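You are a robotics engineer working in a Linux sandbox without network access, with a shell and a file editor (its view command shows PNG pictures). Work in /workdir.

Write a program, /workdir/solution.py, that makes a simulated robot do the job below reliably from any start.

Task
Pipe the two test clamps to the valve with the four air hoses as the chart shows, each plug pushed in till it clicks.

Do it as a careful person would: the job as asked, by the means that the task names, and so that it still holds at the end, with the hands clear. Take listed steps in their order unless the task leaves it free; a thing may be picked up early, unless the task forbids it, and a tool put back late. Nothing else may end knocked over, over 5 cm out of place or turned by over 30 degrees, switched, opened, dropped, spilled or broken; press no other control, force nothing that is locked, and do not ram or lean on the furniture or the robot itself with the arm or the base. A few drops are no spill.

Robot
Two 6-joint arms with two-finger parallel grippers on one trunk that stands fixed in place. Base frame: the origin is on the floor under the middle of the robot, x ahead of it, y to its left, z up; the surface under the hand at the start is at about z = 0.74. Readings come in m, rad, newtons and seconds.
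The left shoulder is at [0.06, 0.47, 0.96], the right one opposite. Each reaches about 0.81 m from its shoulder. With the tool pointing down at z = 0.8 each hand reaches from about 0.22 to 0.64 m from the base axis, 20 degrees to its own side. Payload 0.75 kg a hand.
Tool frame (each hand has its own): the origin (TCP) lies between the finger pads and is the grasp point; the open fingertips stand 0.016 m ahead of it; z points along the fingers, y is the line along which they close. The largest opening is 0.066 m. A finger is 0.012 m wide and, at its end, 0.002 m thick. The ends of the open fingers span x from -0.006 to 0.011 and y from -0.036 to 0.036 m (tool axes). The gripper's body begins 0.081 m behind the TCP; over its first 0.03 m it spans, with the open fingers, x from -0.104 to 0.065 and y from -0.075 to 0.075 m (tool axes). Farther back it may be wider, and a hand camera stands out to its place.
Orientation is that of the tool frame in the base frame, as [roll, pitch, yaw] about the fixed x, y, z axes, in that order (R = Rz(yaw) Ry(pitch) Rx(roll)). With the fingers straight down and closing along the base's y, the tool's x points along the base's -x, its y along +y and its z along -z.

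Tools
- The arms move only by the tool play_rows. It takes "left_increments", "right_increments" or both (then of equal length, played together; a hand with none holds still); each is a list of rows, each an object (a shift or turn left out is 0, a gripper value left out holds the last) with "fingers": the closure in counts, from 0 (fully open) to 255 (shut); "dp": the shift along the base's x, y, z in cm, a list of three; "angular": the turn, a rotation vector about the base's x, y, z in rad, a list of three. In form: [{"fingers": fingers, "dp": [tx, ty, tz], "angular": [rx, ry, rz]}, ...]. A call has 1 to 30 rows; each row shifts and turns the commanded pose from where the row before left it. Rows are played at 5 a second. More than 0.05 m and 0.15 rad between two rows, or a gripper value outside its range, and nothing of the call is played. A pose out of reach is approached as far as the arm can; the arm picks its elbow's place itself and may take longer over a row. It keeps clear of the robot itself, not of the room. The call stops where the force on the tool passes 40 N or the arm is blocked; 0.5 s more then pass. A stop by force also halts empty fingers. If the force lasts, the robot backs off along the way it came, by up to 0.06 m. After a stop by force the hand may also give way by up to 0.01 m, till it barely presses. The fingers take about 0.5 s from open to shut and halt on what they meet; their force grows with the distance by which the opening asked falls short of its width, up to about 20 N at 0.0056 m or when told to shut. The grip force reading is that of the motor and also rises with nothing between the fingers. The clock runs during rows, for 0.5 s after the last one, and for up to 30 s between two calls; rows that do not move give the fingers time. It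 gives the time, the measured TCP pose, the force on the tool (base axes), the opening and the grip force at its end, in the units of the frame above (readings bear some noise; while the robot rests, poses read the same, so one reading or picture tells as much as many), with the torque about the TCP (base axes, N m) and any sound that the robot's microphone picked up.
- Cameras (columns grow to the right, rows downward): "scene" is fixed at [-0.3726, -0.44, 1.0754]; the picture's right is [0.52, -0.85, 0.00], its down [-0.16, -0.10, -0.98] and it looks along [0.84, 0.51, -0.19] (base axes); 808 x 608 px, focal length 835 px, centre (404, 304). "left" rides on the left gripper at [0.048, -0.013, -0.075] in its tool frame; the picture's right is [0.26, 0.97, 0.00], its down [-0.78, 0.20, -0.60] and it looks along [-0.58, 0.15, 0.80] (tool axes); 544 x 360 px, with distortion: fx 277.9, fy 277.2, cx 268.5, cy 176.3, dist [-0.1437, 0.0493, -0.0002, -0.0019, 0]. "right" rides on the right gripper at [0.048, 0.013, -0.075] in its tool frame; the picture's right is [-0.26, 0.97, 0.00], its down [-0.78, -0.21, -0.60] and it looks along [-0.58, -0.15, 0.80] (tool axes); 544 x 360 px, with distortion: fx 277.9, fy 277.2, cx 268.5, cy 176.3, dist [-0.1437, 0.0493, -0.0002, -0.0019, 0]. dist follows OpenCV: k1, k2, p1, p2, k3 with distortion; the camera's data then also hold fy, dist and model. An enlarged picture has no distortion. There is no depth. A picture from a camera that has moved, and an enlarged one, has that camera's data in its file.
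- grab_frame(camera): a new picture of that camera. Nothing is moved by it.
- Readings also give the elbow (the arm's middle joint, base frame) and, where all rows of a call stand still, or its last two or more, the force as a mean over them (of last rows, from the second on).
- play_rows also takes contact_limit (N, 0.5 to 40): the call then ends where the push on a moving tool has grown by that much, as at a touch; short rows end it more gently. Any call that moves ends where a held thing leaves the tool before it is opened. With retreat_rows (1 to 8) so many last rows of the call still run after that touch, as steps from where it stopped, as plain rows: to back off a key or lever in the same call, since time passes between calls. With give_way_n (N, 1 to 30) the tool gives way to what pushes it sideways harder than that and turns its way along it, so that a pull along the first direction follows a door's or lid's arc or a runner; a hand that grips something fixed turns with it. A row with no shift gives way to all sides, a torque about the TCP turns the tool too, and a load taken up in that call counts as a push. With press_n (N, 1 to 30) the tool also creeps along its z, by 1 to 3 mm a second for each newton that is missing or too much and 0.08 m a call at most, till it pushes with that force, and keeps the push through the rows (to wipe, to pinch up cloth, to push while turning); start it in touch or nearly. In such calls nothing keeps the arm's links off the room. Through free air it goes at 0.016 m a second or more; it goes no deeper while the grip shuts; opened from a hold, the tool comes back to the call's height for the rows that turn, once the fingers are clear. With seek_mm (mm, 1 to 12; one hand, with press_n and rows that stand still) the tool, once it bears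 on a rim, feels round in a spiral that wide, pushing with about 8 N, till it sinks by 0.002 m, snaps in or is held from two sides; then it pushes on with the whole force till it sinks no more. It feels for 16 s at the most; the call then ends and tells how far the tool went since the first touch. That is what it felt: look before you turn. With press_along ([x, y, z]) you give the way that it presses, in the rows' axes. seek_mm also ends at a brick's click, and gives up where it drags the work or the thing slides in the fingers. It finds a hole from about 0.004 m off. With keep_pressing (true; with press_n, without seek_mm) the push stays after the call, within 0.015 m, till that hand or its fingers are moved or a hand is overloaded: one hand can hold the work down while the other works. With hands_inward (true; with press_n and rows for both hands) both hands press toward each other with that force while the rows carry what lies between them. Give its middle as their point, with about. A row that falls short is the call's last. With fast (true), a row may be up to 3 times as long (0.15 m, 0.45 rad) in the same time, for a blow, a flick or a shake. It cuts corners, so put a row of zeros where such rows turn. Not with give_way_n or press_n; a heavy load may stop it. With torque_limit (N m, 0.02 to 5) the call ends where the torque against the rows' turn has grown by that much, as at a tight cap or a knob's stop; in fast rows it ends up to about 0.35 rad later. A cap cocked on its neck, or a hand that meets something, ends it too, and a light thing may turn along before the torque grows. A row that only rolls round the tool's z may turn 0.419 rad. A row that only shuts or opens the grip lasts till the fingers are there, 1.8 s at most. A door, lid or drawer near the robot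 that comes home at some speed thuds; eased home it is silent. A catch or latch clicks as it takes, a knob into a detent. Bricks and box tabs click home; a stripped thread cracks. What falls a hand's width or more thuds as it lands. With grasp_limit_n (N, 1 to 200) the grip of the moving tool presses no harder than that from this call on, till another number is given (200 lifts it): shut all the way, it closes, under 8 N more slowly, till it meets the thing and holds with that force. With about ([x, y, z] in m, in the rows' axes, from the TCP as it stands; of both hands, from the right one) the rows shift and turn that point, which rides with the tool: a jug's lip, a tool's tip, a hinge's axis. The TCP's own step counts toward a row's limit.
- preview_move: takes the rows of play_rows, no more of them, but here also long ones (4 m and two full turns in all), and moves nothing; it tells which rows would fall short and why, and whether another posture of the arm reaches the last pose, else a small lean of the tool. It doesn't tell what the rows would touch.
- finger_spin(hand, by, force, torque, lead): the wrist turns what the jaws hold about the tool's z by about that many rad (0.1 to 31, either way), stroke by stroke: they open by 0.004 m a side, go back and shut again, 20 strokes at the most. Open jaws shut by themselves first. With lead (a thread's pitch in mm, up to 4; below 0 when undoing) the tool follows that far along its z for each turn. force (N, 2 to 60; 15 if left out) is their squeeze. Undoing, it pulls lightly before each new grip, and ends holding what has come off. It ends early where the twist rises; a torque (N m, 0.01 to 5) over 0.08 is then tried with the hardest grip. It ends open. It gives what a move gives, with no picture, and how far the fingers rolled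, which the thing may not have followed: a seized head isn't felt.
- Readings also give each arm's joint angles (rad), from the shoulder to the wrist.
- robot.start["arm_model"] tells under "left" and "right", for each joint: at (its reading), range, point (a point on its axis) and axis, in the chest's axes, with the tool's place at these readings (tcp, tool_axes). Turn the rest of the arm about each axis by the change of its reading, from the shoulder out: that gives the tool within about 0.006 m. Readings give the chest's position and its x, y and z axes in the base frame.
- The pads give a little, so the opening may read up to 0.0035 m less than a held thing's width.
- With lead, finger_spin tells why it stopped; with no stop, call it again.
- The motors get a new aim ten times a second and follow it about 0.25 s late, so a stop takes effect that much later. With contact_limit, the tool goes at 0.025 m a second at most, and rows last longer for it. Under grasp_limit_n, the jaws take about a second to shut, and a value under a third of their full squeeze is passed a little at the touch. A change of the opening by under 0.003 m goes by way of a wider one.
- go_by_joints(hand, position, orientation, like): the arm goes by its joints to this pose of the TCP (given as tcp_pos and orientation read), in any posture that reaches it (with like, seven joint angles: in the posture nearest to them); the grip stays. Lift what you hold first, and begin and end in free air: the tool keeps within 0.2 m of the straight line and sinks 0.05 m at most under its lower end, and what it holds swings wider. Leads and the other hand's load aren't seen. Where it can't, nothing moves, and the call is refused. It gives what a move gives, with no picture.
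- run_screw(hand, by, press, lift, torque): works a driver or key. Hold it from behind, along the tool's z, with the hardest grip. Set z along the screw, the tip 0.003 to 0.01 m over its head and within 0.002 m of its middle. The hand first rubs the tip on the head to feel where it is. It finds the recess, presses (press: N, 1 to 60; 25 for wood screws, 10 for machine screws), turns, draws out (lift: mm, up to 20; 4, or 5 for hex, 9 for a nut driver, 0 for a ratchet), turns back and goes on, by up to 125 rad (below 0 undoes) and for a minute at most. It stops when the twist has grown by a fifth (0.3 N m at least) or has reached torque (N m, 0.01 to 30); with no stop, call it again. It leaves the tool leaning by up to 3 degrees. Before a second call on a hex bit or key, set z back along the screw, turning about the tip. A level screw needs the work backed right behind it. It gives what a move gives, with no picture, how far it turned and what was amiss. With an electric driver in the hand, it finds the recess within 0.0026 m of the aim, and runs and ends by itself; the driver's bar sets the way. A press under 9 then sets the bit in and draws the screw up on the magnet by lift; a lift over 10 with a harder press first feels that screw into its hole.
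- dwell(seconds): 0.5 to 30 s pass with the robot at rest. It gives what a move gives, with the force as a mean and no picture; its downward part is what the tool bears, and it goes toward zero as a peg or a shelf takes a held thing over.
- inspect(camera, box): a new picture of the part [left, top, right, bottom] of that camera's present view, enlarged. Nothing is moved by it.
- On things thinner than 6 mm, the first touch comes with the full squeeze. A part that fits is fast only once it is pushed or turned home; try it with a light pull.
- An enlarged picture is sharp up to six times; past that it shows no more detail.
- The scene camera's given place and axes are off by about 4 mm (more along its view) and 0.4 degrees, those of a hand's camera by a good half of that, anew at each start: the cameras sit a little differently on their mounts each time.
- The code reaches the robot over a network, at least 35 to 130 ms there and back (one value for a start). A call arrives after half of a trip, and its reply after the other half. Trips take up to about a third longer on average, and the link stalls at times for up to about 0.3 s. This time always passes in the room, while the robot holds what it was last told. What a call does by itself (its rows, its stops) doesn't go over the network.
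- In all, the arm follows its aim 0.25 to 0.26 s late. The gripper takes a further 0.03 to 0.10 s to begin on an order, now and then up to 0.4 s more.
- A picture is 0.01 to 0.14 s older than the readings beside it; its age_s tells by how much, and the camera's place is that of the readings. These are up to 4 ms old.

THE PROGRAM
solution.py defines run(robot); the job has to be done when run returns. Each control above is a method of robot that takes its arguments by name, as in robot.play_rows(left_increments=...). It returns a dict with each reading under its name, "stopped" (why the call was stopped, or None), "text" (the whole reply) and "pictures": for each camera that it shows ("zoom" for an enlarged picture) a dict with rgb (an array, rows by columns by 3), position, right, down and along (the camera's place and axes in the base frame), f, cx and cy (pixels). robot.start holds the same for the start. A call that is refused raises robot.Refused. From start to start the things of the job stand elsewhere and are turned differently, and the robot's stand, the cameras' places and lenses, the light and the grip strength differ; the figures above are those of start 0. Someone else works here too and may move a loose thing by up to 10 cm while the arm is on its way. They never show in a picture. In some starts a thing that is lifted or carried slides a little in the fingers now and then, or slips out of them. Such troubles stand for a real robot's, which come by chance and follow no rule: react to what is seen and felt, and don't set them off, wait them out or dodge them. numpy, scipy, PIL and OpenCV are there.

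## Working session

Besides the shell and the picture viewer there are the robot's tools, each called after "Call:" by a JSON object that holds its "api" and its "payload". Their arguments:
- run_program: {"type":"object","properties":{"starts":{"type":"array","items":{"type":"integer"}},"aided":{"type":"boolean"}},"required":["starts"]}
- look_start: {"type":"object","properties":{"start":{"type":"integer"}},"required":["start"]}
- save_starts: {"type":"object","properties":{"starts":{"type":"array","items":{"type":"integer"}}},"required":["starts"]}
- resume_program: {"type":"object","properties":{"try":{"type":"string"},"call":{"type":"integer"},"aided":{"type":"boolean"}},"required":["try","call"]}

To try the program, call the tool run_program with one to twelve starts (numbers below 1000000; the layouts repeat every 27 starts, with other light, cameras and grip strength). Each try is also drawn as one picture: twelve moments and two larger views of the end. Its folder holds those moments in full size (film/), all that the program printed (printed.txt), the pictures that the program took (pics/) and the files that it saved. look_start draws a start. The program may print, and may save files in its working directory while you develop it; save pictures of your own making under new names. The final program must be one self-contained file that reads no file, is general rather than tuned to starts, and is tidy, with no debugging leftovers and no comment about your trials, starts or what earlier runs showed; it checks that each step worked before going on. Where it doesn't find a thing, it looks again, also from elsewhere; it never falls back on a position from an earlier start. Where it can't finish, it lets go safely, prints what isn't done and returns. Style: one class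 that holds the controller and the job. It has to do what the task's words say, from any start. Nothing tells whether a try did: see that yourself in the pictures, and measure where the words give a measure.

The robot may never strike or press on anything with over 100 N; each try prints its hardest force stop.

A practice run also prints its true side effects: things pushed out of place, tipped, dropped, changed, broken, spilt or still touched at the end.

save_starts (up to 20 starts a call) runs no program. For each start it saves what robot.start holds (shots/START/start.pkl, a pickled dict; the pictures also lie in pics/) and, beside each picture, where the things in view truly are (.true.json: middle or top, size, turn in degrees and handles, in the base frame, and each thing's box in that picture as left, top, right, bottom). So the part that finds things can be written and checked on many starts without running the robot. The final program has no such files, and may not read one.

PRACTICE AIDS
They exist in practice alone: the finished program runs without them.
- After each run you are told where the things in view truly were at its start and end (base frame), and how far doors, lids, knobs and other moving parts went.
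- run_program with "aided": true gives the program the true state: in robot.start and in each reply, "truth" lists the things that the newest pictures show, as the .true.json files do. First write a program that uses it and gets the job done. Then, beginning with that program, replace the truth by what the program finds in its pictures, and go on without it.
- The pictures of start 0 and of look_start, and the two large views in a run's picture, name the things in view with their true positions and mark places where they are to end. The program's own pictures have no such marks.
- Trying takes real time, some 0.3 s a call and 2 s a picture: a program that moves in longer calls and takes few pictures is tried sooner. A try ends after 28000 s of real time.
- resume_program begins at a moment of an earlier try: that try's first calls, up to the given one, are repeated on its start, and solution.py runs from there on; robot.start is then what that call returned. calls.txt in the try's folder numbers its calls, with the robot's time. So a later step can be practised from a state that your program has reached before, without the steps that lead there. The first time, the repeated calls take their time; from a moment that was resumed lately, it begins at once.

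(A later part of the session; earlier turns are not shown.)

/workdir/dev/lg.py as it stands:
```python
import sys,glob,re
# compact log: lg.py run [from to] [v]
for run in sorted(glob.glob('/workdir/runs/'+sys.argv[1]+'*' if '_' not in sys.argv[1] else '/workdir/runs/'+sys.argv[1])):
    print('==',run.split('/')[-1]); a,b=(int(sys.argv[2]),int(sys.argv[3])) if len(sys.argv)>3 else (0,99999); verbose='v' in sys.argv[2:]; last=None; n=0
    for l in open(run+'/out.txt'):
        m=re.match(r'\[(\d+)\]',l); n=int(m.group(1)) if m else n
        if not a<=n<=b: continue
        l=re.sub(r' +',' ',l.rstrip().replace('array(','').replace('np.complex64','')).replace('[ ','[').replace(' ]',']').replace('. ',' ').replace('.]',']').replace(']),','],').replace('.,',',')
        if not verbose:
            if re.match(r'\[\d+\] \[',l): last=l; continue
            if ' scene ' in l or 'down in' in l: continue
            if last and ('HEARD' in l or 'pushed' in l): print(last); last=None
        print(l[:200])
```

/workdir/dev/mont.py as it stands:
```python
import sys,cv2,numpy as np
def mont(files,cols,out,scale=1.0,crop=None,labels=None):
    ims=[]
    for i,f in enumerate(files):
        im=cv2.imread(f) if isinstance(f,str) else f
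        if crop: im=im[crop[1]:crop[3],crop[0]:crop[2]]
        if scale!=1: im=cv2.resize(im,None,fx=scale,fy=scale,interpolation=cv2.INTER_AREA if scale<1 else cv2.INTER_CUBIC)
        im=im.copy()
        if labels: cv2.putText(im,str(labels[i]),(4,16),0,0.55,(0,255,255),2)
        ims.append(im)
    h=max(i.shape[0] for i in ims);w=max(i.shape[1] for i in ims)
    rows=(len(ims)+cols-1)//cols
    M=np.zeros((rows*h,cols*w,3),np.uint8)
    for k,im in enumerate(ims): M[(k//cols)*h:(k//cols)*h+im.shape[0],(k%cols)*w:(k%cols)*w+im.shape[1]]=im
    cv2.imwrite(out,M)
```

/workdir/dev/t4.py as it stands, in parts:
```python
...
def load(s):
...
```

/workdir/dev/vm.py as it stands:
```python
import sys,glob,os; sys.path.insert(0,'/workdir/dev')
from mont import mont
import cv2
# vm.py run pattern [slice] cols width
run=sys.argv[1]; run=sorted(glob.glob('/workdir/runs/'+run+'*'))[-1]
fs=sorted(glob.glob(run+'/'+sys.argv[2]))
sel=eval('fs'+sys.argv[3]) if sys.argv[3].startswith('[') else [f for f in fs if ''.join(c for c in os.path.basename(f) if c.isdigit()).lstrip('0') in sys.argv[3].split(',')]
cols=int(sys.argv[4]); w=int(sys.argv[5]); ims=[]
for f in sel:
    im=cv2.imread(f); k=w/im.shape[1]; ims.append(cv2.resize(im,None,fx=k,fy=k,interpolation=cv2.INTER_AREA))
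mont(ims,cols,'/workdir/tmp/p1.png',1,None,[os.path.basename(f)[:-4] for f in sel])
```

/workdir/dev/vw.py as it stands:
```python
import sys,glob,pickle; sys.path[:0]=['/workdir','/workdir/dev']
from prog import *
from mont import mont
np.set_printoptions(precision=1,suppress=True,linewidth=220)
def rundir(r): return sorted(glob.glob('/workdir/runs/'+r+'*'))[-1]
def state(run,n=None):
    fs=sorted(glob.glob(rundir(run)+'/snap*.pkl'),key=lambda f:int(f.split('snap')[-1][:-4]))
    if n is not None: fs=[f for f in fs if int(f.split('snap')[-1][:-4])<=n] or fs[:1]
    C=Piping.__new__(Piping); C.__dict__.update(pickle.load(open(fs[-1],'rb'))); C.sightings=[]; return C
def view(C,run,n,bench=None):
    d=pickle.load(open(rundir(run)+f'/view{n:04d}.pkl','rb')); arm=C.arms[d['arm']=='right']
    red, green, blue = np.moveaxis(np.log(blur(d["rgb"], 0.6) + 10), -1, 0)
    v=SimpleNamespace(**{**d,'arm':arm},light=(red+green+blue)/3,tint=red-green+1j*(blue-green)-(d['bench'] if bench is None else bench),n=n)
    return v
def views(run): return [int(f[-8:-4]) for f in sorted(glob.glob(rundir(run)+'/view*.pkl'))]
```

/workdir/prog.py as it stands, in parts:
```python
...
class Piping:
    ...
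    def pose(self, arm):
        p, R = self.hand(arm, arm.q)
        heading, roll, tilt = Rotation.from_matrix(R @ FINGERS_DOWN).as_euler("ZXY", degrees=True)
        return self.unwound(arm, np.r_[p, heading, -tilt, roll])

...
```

```bash
cd /workdir; python3 dev/lg.py 017_start3 785 900 | cut -c1-260; python3 dev/lg.py 017_start5 105 200 | cut -c1-260;  python3 dev/lg.py 017_start0 880 940 | cut -c1-260; grep -h STOPPED runs/017*/out.txt | cut -c1-420; python3 dev/vm.py 017_start3 'v*top.png' '[:20]' 4 480; cp tmp/p1.png tmp/a.png; python3 dev/vm.py 017_start5 'v*top.png' '[:12]' 3 640; cp tmp/p1.png tmp/b.png
```

```text
== 017_start3
[787] ROUND t 820 fitted 7
[792] ATTEMPT tow ['green']
[792] tow plan right r 0.0033 [-155 -37.9 16 -167.9 0 0] open 13 cost 4.0 -> [-90 -150 19 154.8 0 0] 0.1
[792] take right 0.0033 [-155 -37.9 16 -167.9 0 0] cost 4.0
[797] close [-151.6 -43 16 -163.4 0 0] open 15 cost 1.5
[808] taken err [-1.2 -3.5 7.1 359.8 0.4 0.6] gap 5.0
[809] let go right [-97.8 -127.1 35.5 156.9 0.5 -2.6] gap 5.0
[812] STOPPED stopped in row 5 (right hand): the held thing left the tool; the commanded pose is now the measured one
[812] RECOVER RuntimeError('the right arm was stopped: stopped in row 5 (right hand): the held thing left the tool; the commanded pose is now the measured one')
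[814] ROUND t 855 fitted 7
[821] ATTEMPT tow ['green']
[821] tow plan right r 0.0033 [-193.9 -106 16 -159.7 0 0] open 13 cost 4.0 -> [-110 -270 19 129.3 0 0] 0.1
[821] take right 0.0033 [-193.9 -106 16 -159.7 0 0] cost 4.0
[826] RECOVER RuntimeError('no hold on the green hose where it was seen')
[828] ROUND t 877 fitted 7
[835] ATTEMPT plug_in ['green', 'BELT OPEN']
[835] take right 0.0075 [-233.3 -129.4 17.1 16 20 0] cost 0.0
[836] STOPPED stopped in row 24 (right hand): the force on the tool passed its limit at 45 N (the readings are from after the stop); the commanded pose is now the measured one
[836] RECOVER RuntimeError('the right arm was stopped: stopped in row 24 (right hand): the force on the tool passed its limit at 45 N (the readings are from after the stop); the commanded pose is now 
[837] let go right [-146.3 -88.8 20.5 -58 -22.4 5.6] gap 65.8
[837] Traceback (most recent call last):
 File "/workdir/prog.py", line 882, in attempt
 step(*arguments)
 ~~~~^^^^^^^^^^^^
 File "/workdir/prog.py", line 825, in plug_in
 arm, port = self.take(grip, colour).arm, PORTS[name]
 ~~~~~~~~~^^^^^^^^^^^^^^
 File "/workdir/dev/tracer.py", line 73, in take
 cv2.circle(s._im,px(grip.pose),16,(0,120,255),2); s.save(); P(' take',grip.arm.name,grip.spot.radius,grip.pose*MM,'cost',round(grip.cost,2)); g=super().take(grip,*a,**k)
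 ~~~~~~~~~~~~^^^^^^^^^^^^^
 File "/workdir/prog.py", line 695, in take
 self.move(arm, drawn_back(grip.pose, 0.13), pace=0.035)
 ~~~~~~~~~^^^^^^^^^^^^^^^^^^^^^^^^^^^^^^^^^^^^^^^^^^^^^^
 File "/workdir/prog.py", line 389, in move
 self.aim(arm, aims)
 ~~~~~~~~^^^^^^^^^^^
 File "/workdir/dev/tracer.py", line 78, in aim
 super().aim(arm,aims,*a,**k)
 ~~~~~~~~~~~^^^^^^^^^^^^^^^^^
 File "/workdir/prog.py", line 373, in aim
 self.send(arm, rows[first:first + 30])
 ~~~~~~~~~^^^^^^^^^^^^^^^^^^^^^^^^^^^^^
 File "/workdir/prog.py", line 360, in send
 raise RuntimeError(f"the {arm.name} arm was stopped: {self.reply['stopped']}")
RuntimeError: the right arm was stopped: stopped in row 24 (right hand): the force on the tool passed its limit at 45 N (the readings are from after the stop); the commanded pose is now the measured o

During handling of the above exception, another exception occurred:

Traceback (most recent call last):
 File "/workdir/dev/tracer.py", line 105, in main
 script(C) if script else C.work()
 ~~~~~~^^
 File "/workdir/prog.py", line 890, in work
 self.pipe()
 ~~~~~~~~~^^
 File "/workdir/prog.py", line 901, in pipe
 if not choice or not self.attempt(step, *arguments):
 ~~~~~~~~~~~~^^^^^^^^^^^^^^^^^^
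 File "/workdir/dev/tracer.py", line 93, in attempt
 P('ATTEMPT',step.__name__,[getattr(x,'colour',x) for x in a if isinstance(x,str) or hasattr(x,'anchors')]); return super().attempt(step,*a)
 ~~~~~~~~~~~~~~~^^^^^^^^^
 File "/workdir/prog.py", line 886, in attempt
 self.recover()
 ~~~~~~~~~~~~^^
 File "/workdir/dev/tracer.py", line 91, in recover
 P(' RECOVER',repr(sys.exc_info()[1])); super().recover()
 ~~~~~~~~~~~~~~~^^
 File "/workdir/prog.py", line 852, in recover
 self.let_go(arm)
 ~~~~~~~~~~~^^^^^
 File "/workdir/dev/tracer.py", line 89, in let_go
 P(' let go',arm.name,s.pose(arm)*MM,'gap',round(arm.gap*1000,1)); super().let_go(arm,*a,**k)
 ~~~~~~~~~~~~~~^^^^^^^^^^^^
 File "/workdir/prog.py", line 723, in let_go
 self.set_fingers(arm, max(arm.gap, 0.004) + 0.01)
 ~~~~~~~~~~~~~~~~^^^^^^^^^^^^^^^^^^^^^^^^^^^^^^^^^
 File "/workdir/prog.py", line 410, in set_fingers
 self.send(arm, [{"fingers": int(round(255 * (1 - opening / FULL_OPENING)))}])
 ~~~~~~~~~^^^^^^^^^^^^^^^^^^^^^^^^^^^^^^^^^^^^^^^^^^^^^^^^^^^^^^^^^^^^^^^^^^^^
 File "/workdir/prog.py", line 355, in send
 self.reply = self.listen(self.robot.play_rows(**{arm.name + "_increments": rows}))
 ~~~~~~~~~~~~~~~~~~~~^^^^^^^^^^^^^^^^^^^^^^^^^^^^^^^^^^^^
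 File "/workdir/dev/tracer.py", line 15, in g
 r=f(**kw); s.n+=1
Refused: -38 is not a number from 0 to 255

== 017_start5
[106] ROUND t 143 fitted 0
[111] ATTEMPT tow ['green']
[111] tow plan right r 0.0075 [-72.5 -238.9 16 -76 0 0] open 25 cost 0.0 -> [-110 -550 19 277.2 0 0] 1.4
[111] take right 0.0075 [-72.5 -238.9 16 -76 0 0] cost 0.0
[115] RECOVER RuntimeError('no hold on the green hose where it was seen')
[116] let go right [-91 -253 71.3 -74.8 1.3 -2.5] gap 26.8
[121] ROUND t 161 fitted 0
[127] ATTEMPT tow ['green']
[127] tow plan right r 0.0033 [-86 -194.2 16 106.5 0 0] open 17 cost 1.0 -> [-110 -490 19 97.6 0 0] 1.6
[127] take right 0.0033 [-86 -194.2 16 106.5 0 0] cost 1.0
[132] close [-86.7 -198.3 16 105.4 0 0] open 17 cost 1.0
[148] RECOVER RuntimeError('the right fingers do not hold what they should')
[150] ROUND t 191 fitted 0
[156] ATTEMPT tow ['green']
[156] tow plan right r 0.0033 [-107.4 -147.9 16 111.5 0 0] open 17 cost 1.0 -> [-110 -470 19 98.1 0 0] 1.0
[156] take right 0.0033 [-107.4 -147.9 16 111.5 0 0] cost 1.0
[157] STOPPED stopped in row 26 (right hand): the force on the tool passed its limit at 54 N (the readings are from after the stop); the commanded pose is now the measured one
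[157] RECOVER RuntimeError('the right arm was stopped: stopped in row 26 (right hand): the force on the tool passed its limit at 54 N (the readings are from after the stop); the commanded pose is now 
[158] let go right [-89.3 -235.2 25.7 167.3 -50.1 -14.4] gap 65.9
[158] Traceback (most recent call last):
 File "/workdir/prog.py", line 882, in attempt
 step(*arguments)
 ~~~~^^^^^^^^^^^^
 File "/workdir/prog.py", line 772, in tow
 arm = self.take(grip, scene.colour).arm
 ~~~~~~~~~^^^^^^^^^^^^^^^^^^^^
 File "/workdir/dev/tracer.py", line 73, in take
 cv2.circle(s._im,px(grip.pose),16,(0,120,255),2); s.save(); P(' take',grip.arm.name,grip.spot.radius,grip.pose*MM,'cost',round(grip.cost,2)); g=super().take(grip,*a,**k)
 ~~~~~~~~~~~~^^^^^^^^^^^^^
 File "/workdir/prog.py", line 695, in take
 self.move(arm, drawn_back(grip.pose, 0.13), pace=0.035)
 ~~~~~~~~~^^^^^^^^^^^^^^^^^^^^^^^^^^^^^^^^^^^^^^^^^^^^^^
 File "/workdir/prog.py", line 389, in move
 self.aim(arm, aims)
 ~~~~~~~~^^^^^^^^^^^
 File "/workdir/dev/tracer.py", line 78, in aim
 super().aim(arm,aims,*a,**k)
 ~~~~~~~~~~~^^^^^^^^^^^^^^^^^
 File "/workdir/prog.py", line 373, in aim
 self.send(arm, rows[first:first + 30])
 ~~~~~~~~~^^^^^^^^^^^^^^^^^^^^^^^^^^^^^
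 File "/workdir/prog.py", line 360, in send
 raise RuntimeError(f"the {arm.name} arm was stopped: {self.reply['stopped']}")
RuntimeError: the right arm was stopped: stopped in row 26 (right hand): the force on the tool passed its limit at 54 N (the readings are from after the stop); the commanded pose is now the measured o

During handling of the above exception, another exception occurred:

Traceback (most recent call last):
 File "/workdir/dev/tracer.py", line 105, in main
 script(C) if script else C.work()
 ~~~~~~^^
 File "/workdir/prog.py", line 890, in work
 self.pipe()
 ~~~~~~~~~^^
 File "/workdir/prog.py", line 901, in pipe
 if not choice or not self.attempt(step, *arguments):
 ~~~~~~~~~~~~^^^^^^^^^^^^^^^^^^
 File "/workdir/dev/tracer.py", line 93, in attempt
 P('ATTEMPT',step.__name__,[getattr(x,'colour',x) for x in a if isinstance(x,str) or hasattr(x,'anchors')]); return super().attempt(step,*a)
 ~~~~~~~~~~~~~~~^^^^^^^^^
 File "/workdir/prog.py", line 886, in attempt
 self.recover()
 ~~~~~~~~~~~~^^
 File "/workdir/dev/tracer.py", line 91, in recover
 P(' RECOVER',repr(sys.exc_info()[1])); super().recover()
 ~~~~~~~~~~~~~~~^^
 File "/workdir/prog.py", line 852, in recover
 self.let_go(arm)
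 ~~~~~~~~~~~^^^^^
 File "/workdir/dev/tracer.py", line 89, in let_go
 P(' let go',arm.name,s.pose(arm)*MM,'gap',round(arm.gap*1000,1)); super().let_go(arm,*a,**k)
 ~~~~~~~~~~~~~~^^^^^^^^^^^^
 File "/workdir/prog.py", line 723, in let_go
 self.set_fingers(arm, max(arm.gap, 0.004) + 0.01)
 ~~~~~~~~~~~~~~~~^^^^^^^^^^^^^^^^^^^^^^^^^^^^^^^^^
 File "/workdir/prog.py", line 410, in set_fingers
 self.send(arm, [{"fingers": int(round(255 * (1 - opening / FULL_OPENING)))}])
 ~~~~~~~~~^^^^^^^^^^^^^^^^^^^^^^^^^^^^^^^^^^^^^^^^^^^^^^^^^^^^^^^^^^^^^^^^^^^^
 File "/workdir/prog.py", line 355, in send
 self.reply = self.listen(self.robot.play_rows(**{arm.name + "_increments": rows}))
 ~~~~~~~~~~~~~~~~~~~~^^^^^^^^^^^^^^^^^^^^^^^^^^^^^^^^^^^^
 File "/workdir/dev/tracer.py", line 15, in g
 r=f(**kw); s.n+=1
Refused: -38 is not a number from 0 to 255

== 017_start0
[882] ROUND t 981 fitted 7
[887] ATTEMPT tow ['green']
[887] tow plan right r 0.0033 [-183.8 -43.3 16 -152.5 0 0] open 13 cost 4.0 -> [-110 -130 19 153.4 0 0] 0.3
[887] take right 0.0033 [-183.8 -43.3 16 -152.5 0 0] cost 4.0
[893] close [-173.1 -47.5 16 -156 0 0] open 13 cost 4.0
[908] RECOVER RuntimeError('the right fingers do not hold what they should')
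[910] ROUND t 1015 fitted 7
[917] ATTEMPT tow ['green']
[917] tow plan right r 0.0033 [-155 -37.2 16 -168.9 0 0] open 13 cost 4.0 -> [-70 -150 19 155.1 0 0] 0.2
[917] take right 0.0033 [-155 -37.2 16 -168.9 0 0] cost 4.0
[921] STOPPED stopped in row 3 (right hand): the force on the tool passed its limit at 55 N (the readings are from after the stop); the commanded pose is now the measured one
[921] RECOVER RuntimeError('the right arm was stopped: stopped in row 3 (right hand): the force on the tool passed its limit at 55 N (the readings are from after the stop); the commanded pose is now t
[922] let go right [-154.6 -105.8 17 216.9 -27.7 -0.3] gap 27.1
[927] ROUND t 1033 fitted 7
[934] ATTEMPT tow ['green']
[934] RECOVER RuntimeError('the green hose offers no hold')
[938] END fitted [('red', 'B2'), ('black', 'B1'), ('red', 'BELT SHUT'), ('black', 'SILL OPEN'), ('blue', 'A1'), ('blue', 'SILL SHUT'), ('green', 'A2')] t 1051.9 real 1421
[921]    STOPPED stopped in row 3 (right hand): the force on the tool passed its limit at 55 N (the readings are from after the stop); the commanded pose is now the measured one
[812]    STOPPED stopped in row 5 (right hand): the held thing left the tool; the commanded pose is now the measured one
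[836]    STOPPED stopped in row 24 (right hand): the force on the tool passed its limit at 45 N (the readings are from after the stop); the commanded pose is now the measured one
[157]    STOPPED stopped in row 26 (right hand): the force on the tool passed its limit at 54 N (the readings are from after the stop); the commanded pose is now the measured one
```

View /workdir/tmp/a.png

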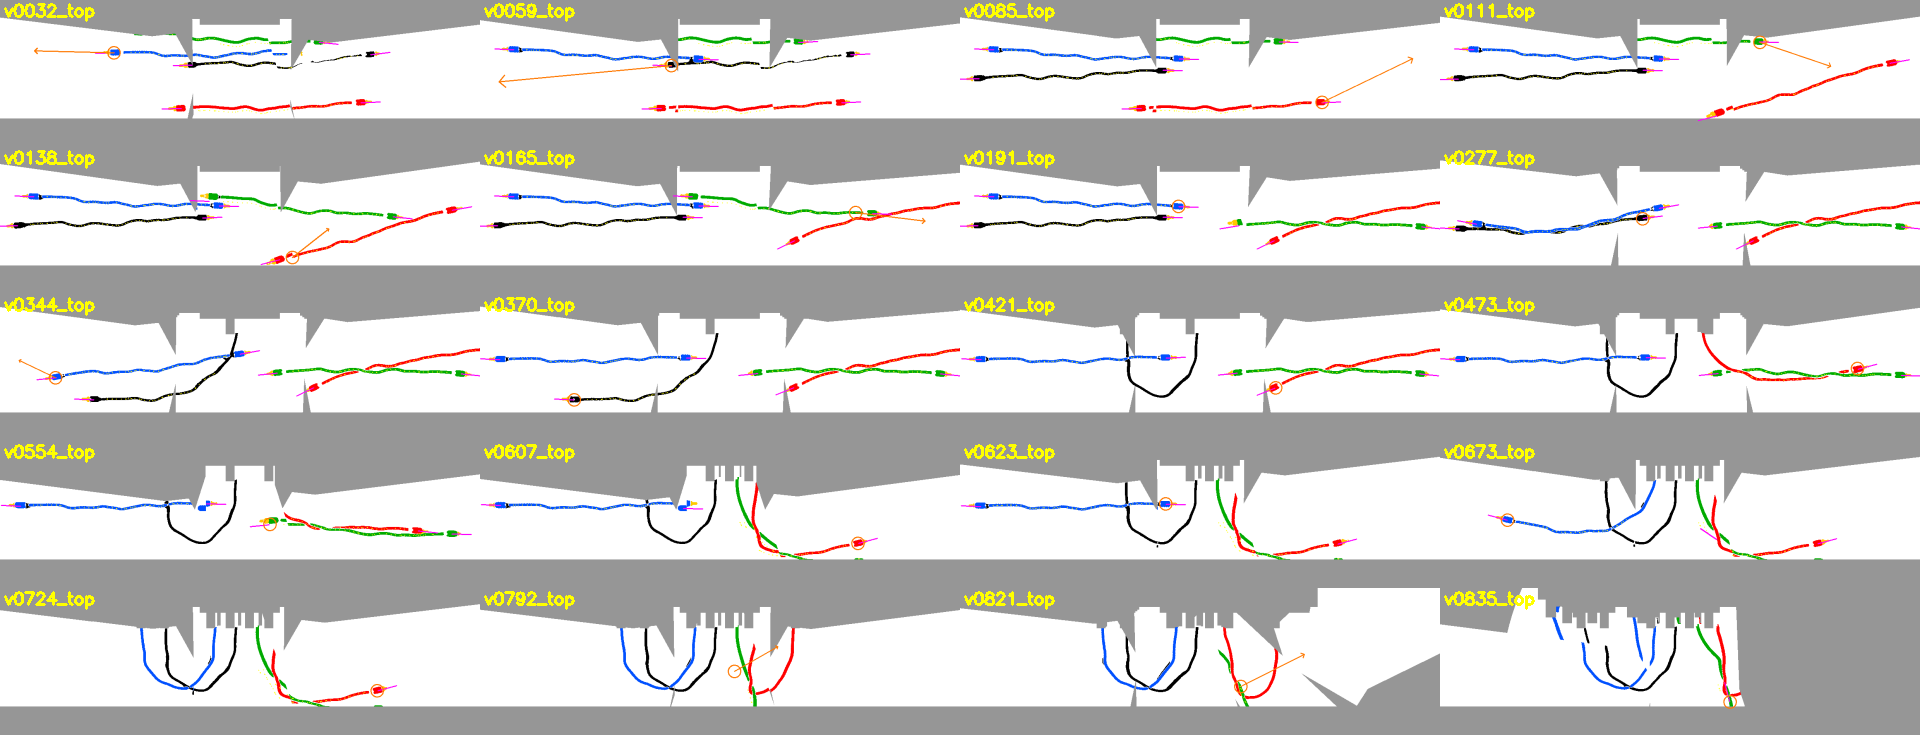

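View /workdir/tmp/b.png

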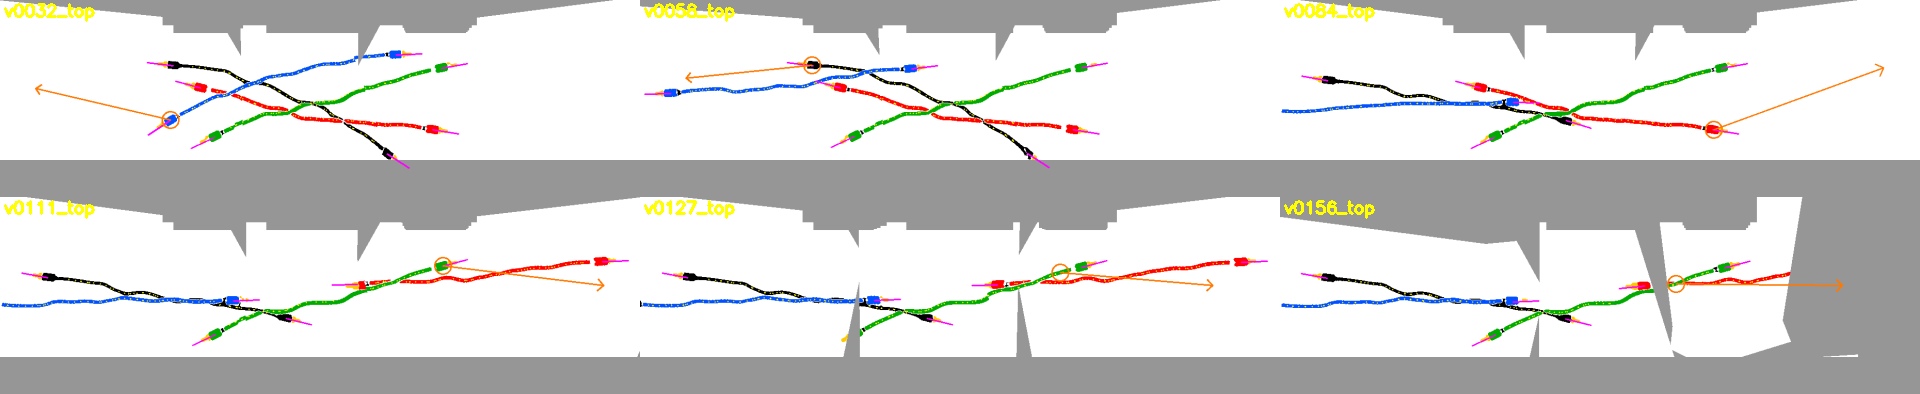

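```bash
cd /workdir; sed -n 125,160p runs/017_start5/calls.txt | cut -c1-200; python3 - <<'E'
import sys; sys.path[:0]=['/workdir','/workdir/dev']
from vw import *
import pickle
np.set_printoptions(precision=2,suppress=True,linewidth=220)
for run,ns in (('017_start5',(106,121,150)),('017_start3',(787,814,828)),('017_start0',(882,910,927))):
  for n in ns:
    C=state(run,n); a=C.arms[1]; print(run,n,'q',a.q,'aim',a.aim,'sag',a.sag,'read',C.reply['right_joint angles'],'pose',C.pose(a))
s=pickle.load(open('shots/0/start.pkl','rb')); print(s['arm_model']['right']); print(s['arm_model']['left']['range'])
E
```

```text
125 164.9 s inspect
126 165.2 s inspect
127 165.4 s inspect
128 169.7 s play_rows
129 170.7 s play_rows
130 171.5 s play_rows
131 174.5 s play_rows
132 174.5 s inspect
133 175.8 s play_rows
134 177.7 s play_rows
135 178.4 s play_rows
136 179.4 s play_rows
137 180.2 s play_rows
138 181.0 s play_rows
139 181.8 s play_rows
140 182.6 s play_rows
141 183.4 s play_rows
142 184.2 s play_rows
143 185.0 s play_rows
144 185.8 s play_rows
145 186.6 s play_rows
146 187.3 s play_rows
147 188.4 s play_rows
148 189.4 s play_rows
149 190.2 s play_rows
150 191.4 s play_rows
151 192.6 s play_rows
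152 193.3 s play_rows
153 193.4 s inspect
154 193.7 s inspect
155 194.0 s inspect
156 194.2 s inspect
157 201.4 s play_rows
158 202.2 s play_rows
017_start5 106 q [-0.37  0.09  1.95 -0.    1.17  1.11] aim [-0.35  0.1   2.01  0.    1.08  1.1 ] sag [ 0.03  0.03  0.04  0.01 -0.04 -0.01] read [-0.372, 0.091, 0.0, 1.951, -0.003, 1.173, 1.105] pose [ -0.06  -0.55   0.18 -86.51  -2.44  -0.5 ]
017_start5 121 q [ 0.57  0.05  1.83 -0.05  1.34  1.85] aim [ 0.6   0.08  1.86 -0.04  1.25  1.85] sag [ 0.03  0.04  0.03  0.02 -0.04 -0.01] read [0.572, 0.047, 0.0, 1.834, -0.052, 1.335, 1.852] pose [ -0.08  -0.24   0.23 -74.09   1.05  -1.48]
017_start5 150 q [0.46 0.46 1.3  0.3  2.16 0.36] aim [ 0.72  0.59  2.05 -0.08  0.62 -1.22] sag [ 0.04  0.04  0.04 -0.04 -0.04 -0.04] read [0.463, 0.463, 0.0, 1.302, 0.304, 2.161, 0.361] pose [ -0.09  -0.23   0.27   6.81 -46.26   4.92]
017_start3 787 q [ 0.68  0.41  1.51 -0.24  0.98  0.8 ] aim [ 0.69  0.38  1.5  -0.24  0.99  0.81] sag [ 0.   -0.02  0.   -0.01  0.01  0.01] read [0.682, 0.415, 0.0, 1.508, -0.241, 0.983, 0.798] pose [-0.05 -0.19  0.18  0.09 17.98 -0.42]
017_start3 814 q [ 0.68  0.59  1.28  0.04  1.25 -2.  ] aim [ 0.68  0.59  1.28  0.04  1.26 -2.  ] sag [-0.02 -0.03  0.04 -0.01 -0.04  0.02] read [0.684, 0.588, 0.0, 1.281, 0.038, 1.255, -2.004] pose [ -0.08  -0.15   0.15 153.88   1.68  -1.15]
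017_start3 828 q [ 0.74  0.45  1.7   0.44  0.88 -3.06] aim [ 0.97  0.59  1.54 -0.04  0.99 -2.52] sag [ 0.04  0.04 -0.04 -0.04  0.04  0.04] read [0.742, 0.445, 0.0, 1.7, 0.44, 0.874, -3.06] pose [ -0.17  -0.11   0.12 203.73  -1.68 -20.94]
017_start0 882 q [ 1.07  0.67  1.15 -0.5   1.13  1.16] aim [ 1.08  0.65  1.14 -0.5   1.14  1.18] sag [ 0.   -0.01 -0.01 -0.    0.02  0.01] read [1.073, 0.675, 0.0, 1.154, -0.501, 1.129, 1.164] pose [-0.08 -0.02  0.17  0.8  28.43 -1.58]
017_start0 910 q [ 0.96  0.8   1.   -0.21  2.19 -0.85] aim [ 1.08  0.79  1.44  0.03  0.89 -2.62] sag [ 0.04 -0.03  0.04  0.04 -0.04 -0.04] read [0.962, 0.801, 0.0, 1.004, -0.213, 2.192, -0.852] pose [ -0.17  -0.17   0.19  88.1  -45.97  22.91]
017_start0 927 q [ 1.06  0.17  2.14 -0.44  0.5  -2.29] aim [ 1.05  0.15  2.15 -0.46  0.49 -2.27] sag [-0.01  0.    0.01  0.02  0.01 -0.  ] read [1.056, 0.168, 0.0, 2.14, -0.442, 0.501, -2.288] pose [ -0.19  -0.15   0.12 208.26 -24.3   -1.38]
{'at': [0.88541, 0.18151, 0.0, 1.38544, 0.00052, 1.58703, 0.88279], 'range': [[-3.05433, 3.05433], [-1.81514, 1.22173], [0.0, 0.0], [0.03491, 3.10669], [-3.05433, 3.05433], [-1.8326, 2.19911], [-3.05433, 3.05433]], 'point': [[0.06, -0.47, -0.0481], [0.06, -0.47, 0.0], [0.06, -0.47, 0.0], [0.1314, -0.3827, 0.2843], [0.2579, -0.2279, 0.2851], [0.3212, -0.1505, 0.2855], [0.3204, -0.1514, 0.1807]], 'axis': [[0.0, 0.0, 1.0], [-0.7742, 0.6329, 0.0], [0.0, 0.0, 0.0], [-0.7742, 0.6329, 0.0], [0.6329, 0.7742, 0.0039], [-0.7742, 0.6329, 0.0005], [-0.0081, -0.0092, -0.9999]], 'slides': [False, False, False, False, False, False, False], 'tcp': [0.3197, -0.1523, 0.0857], 'tool_axes': [[-1.0, -0.0019, 0.0074], [-0.0019, 1.0, -0.0092], [-0.0073, -0.0092, -0.9999]]}
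[[-3.05433, 3.05433], [-1.81514, 1.22173], [0.0, 0.0], [0.03491, 3.10669], [-3.05433, 3.05433], [-1.8326, 2.19911], [-3.05433, 3.05433]]
```

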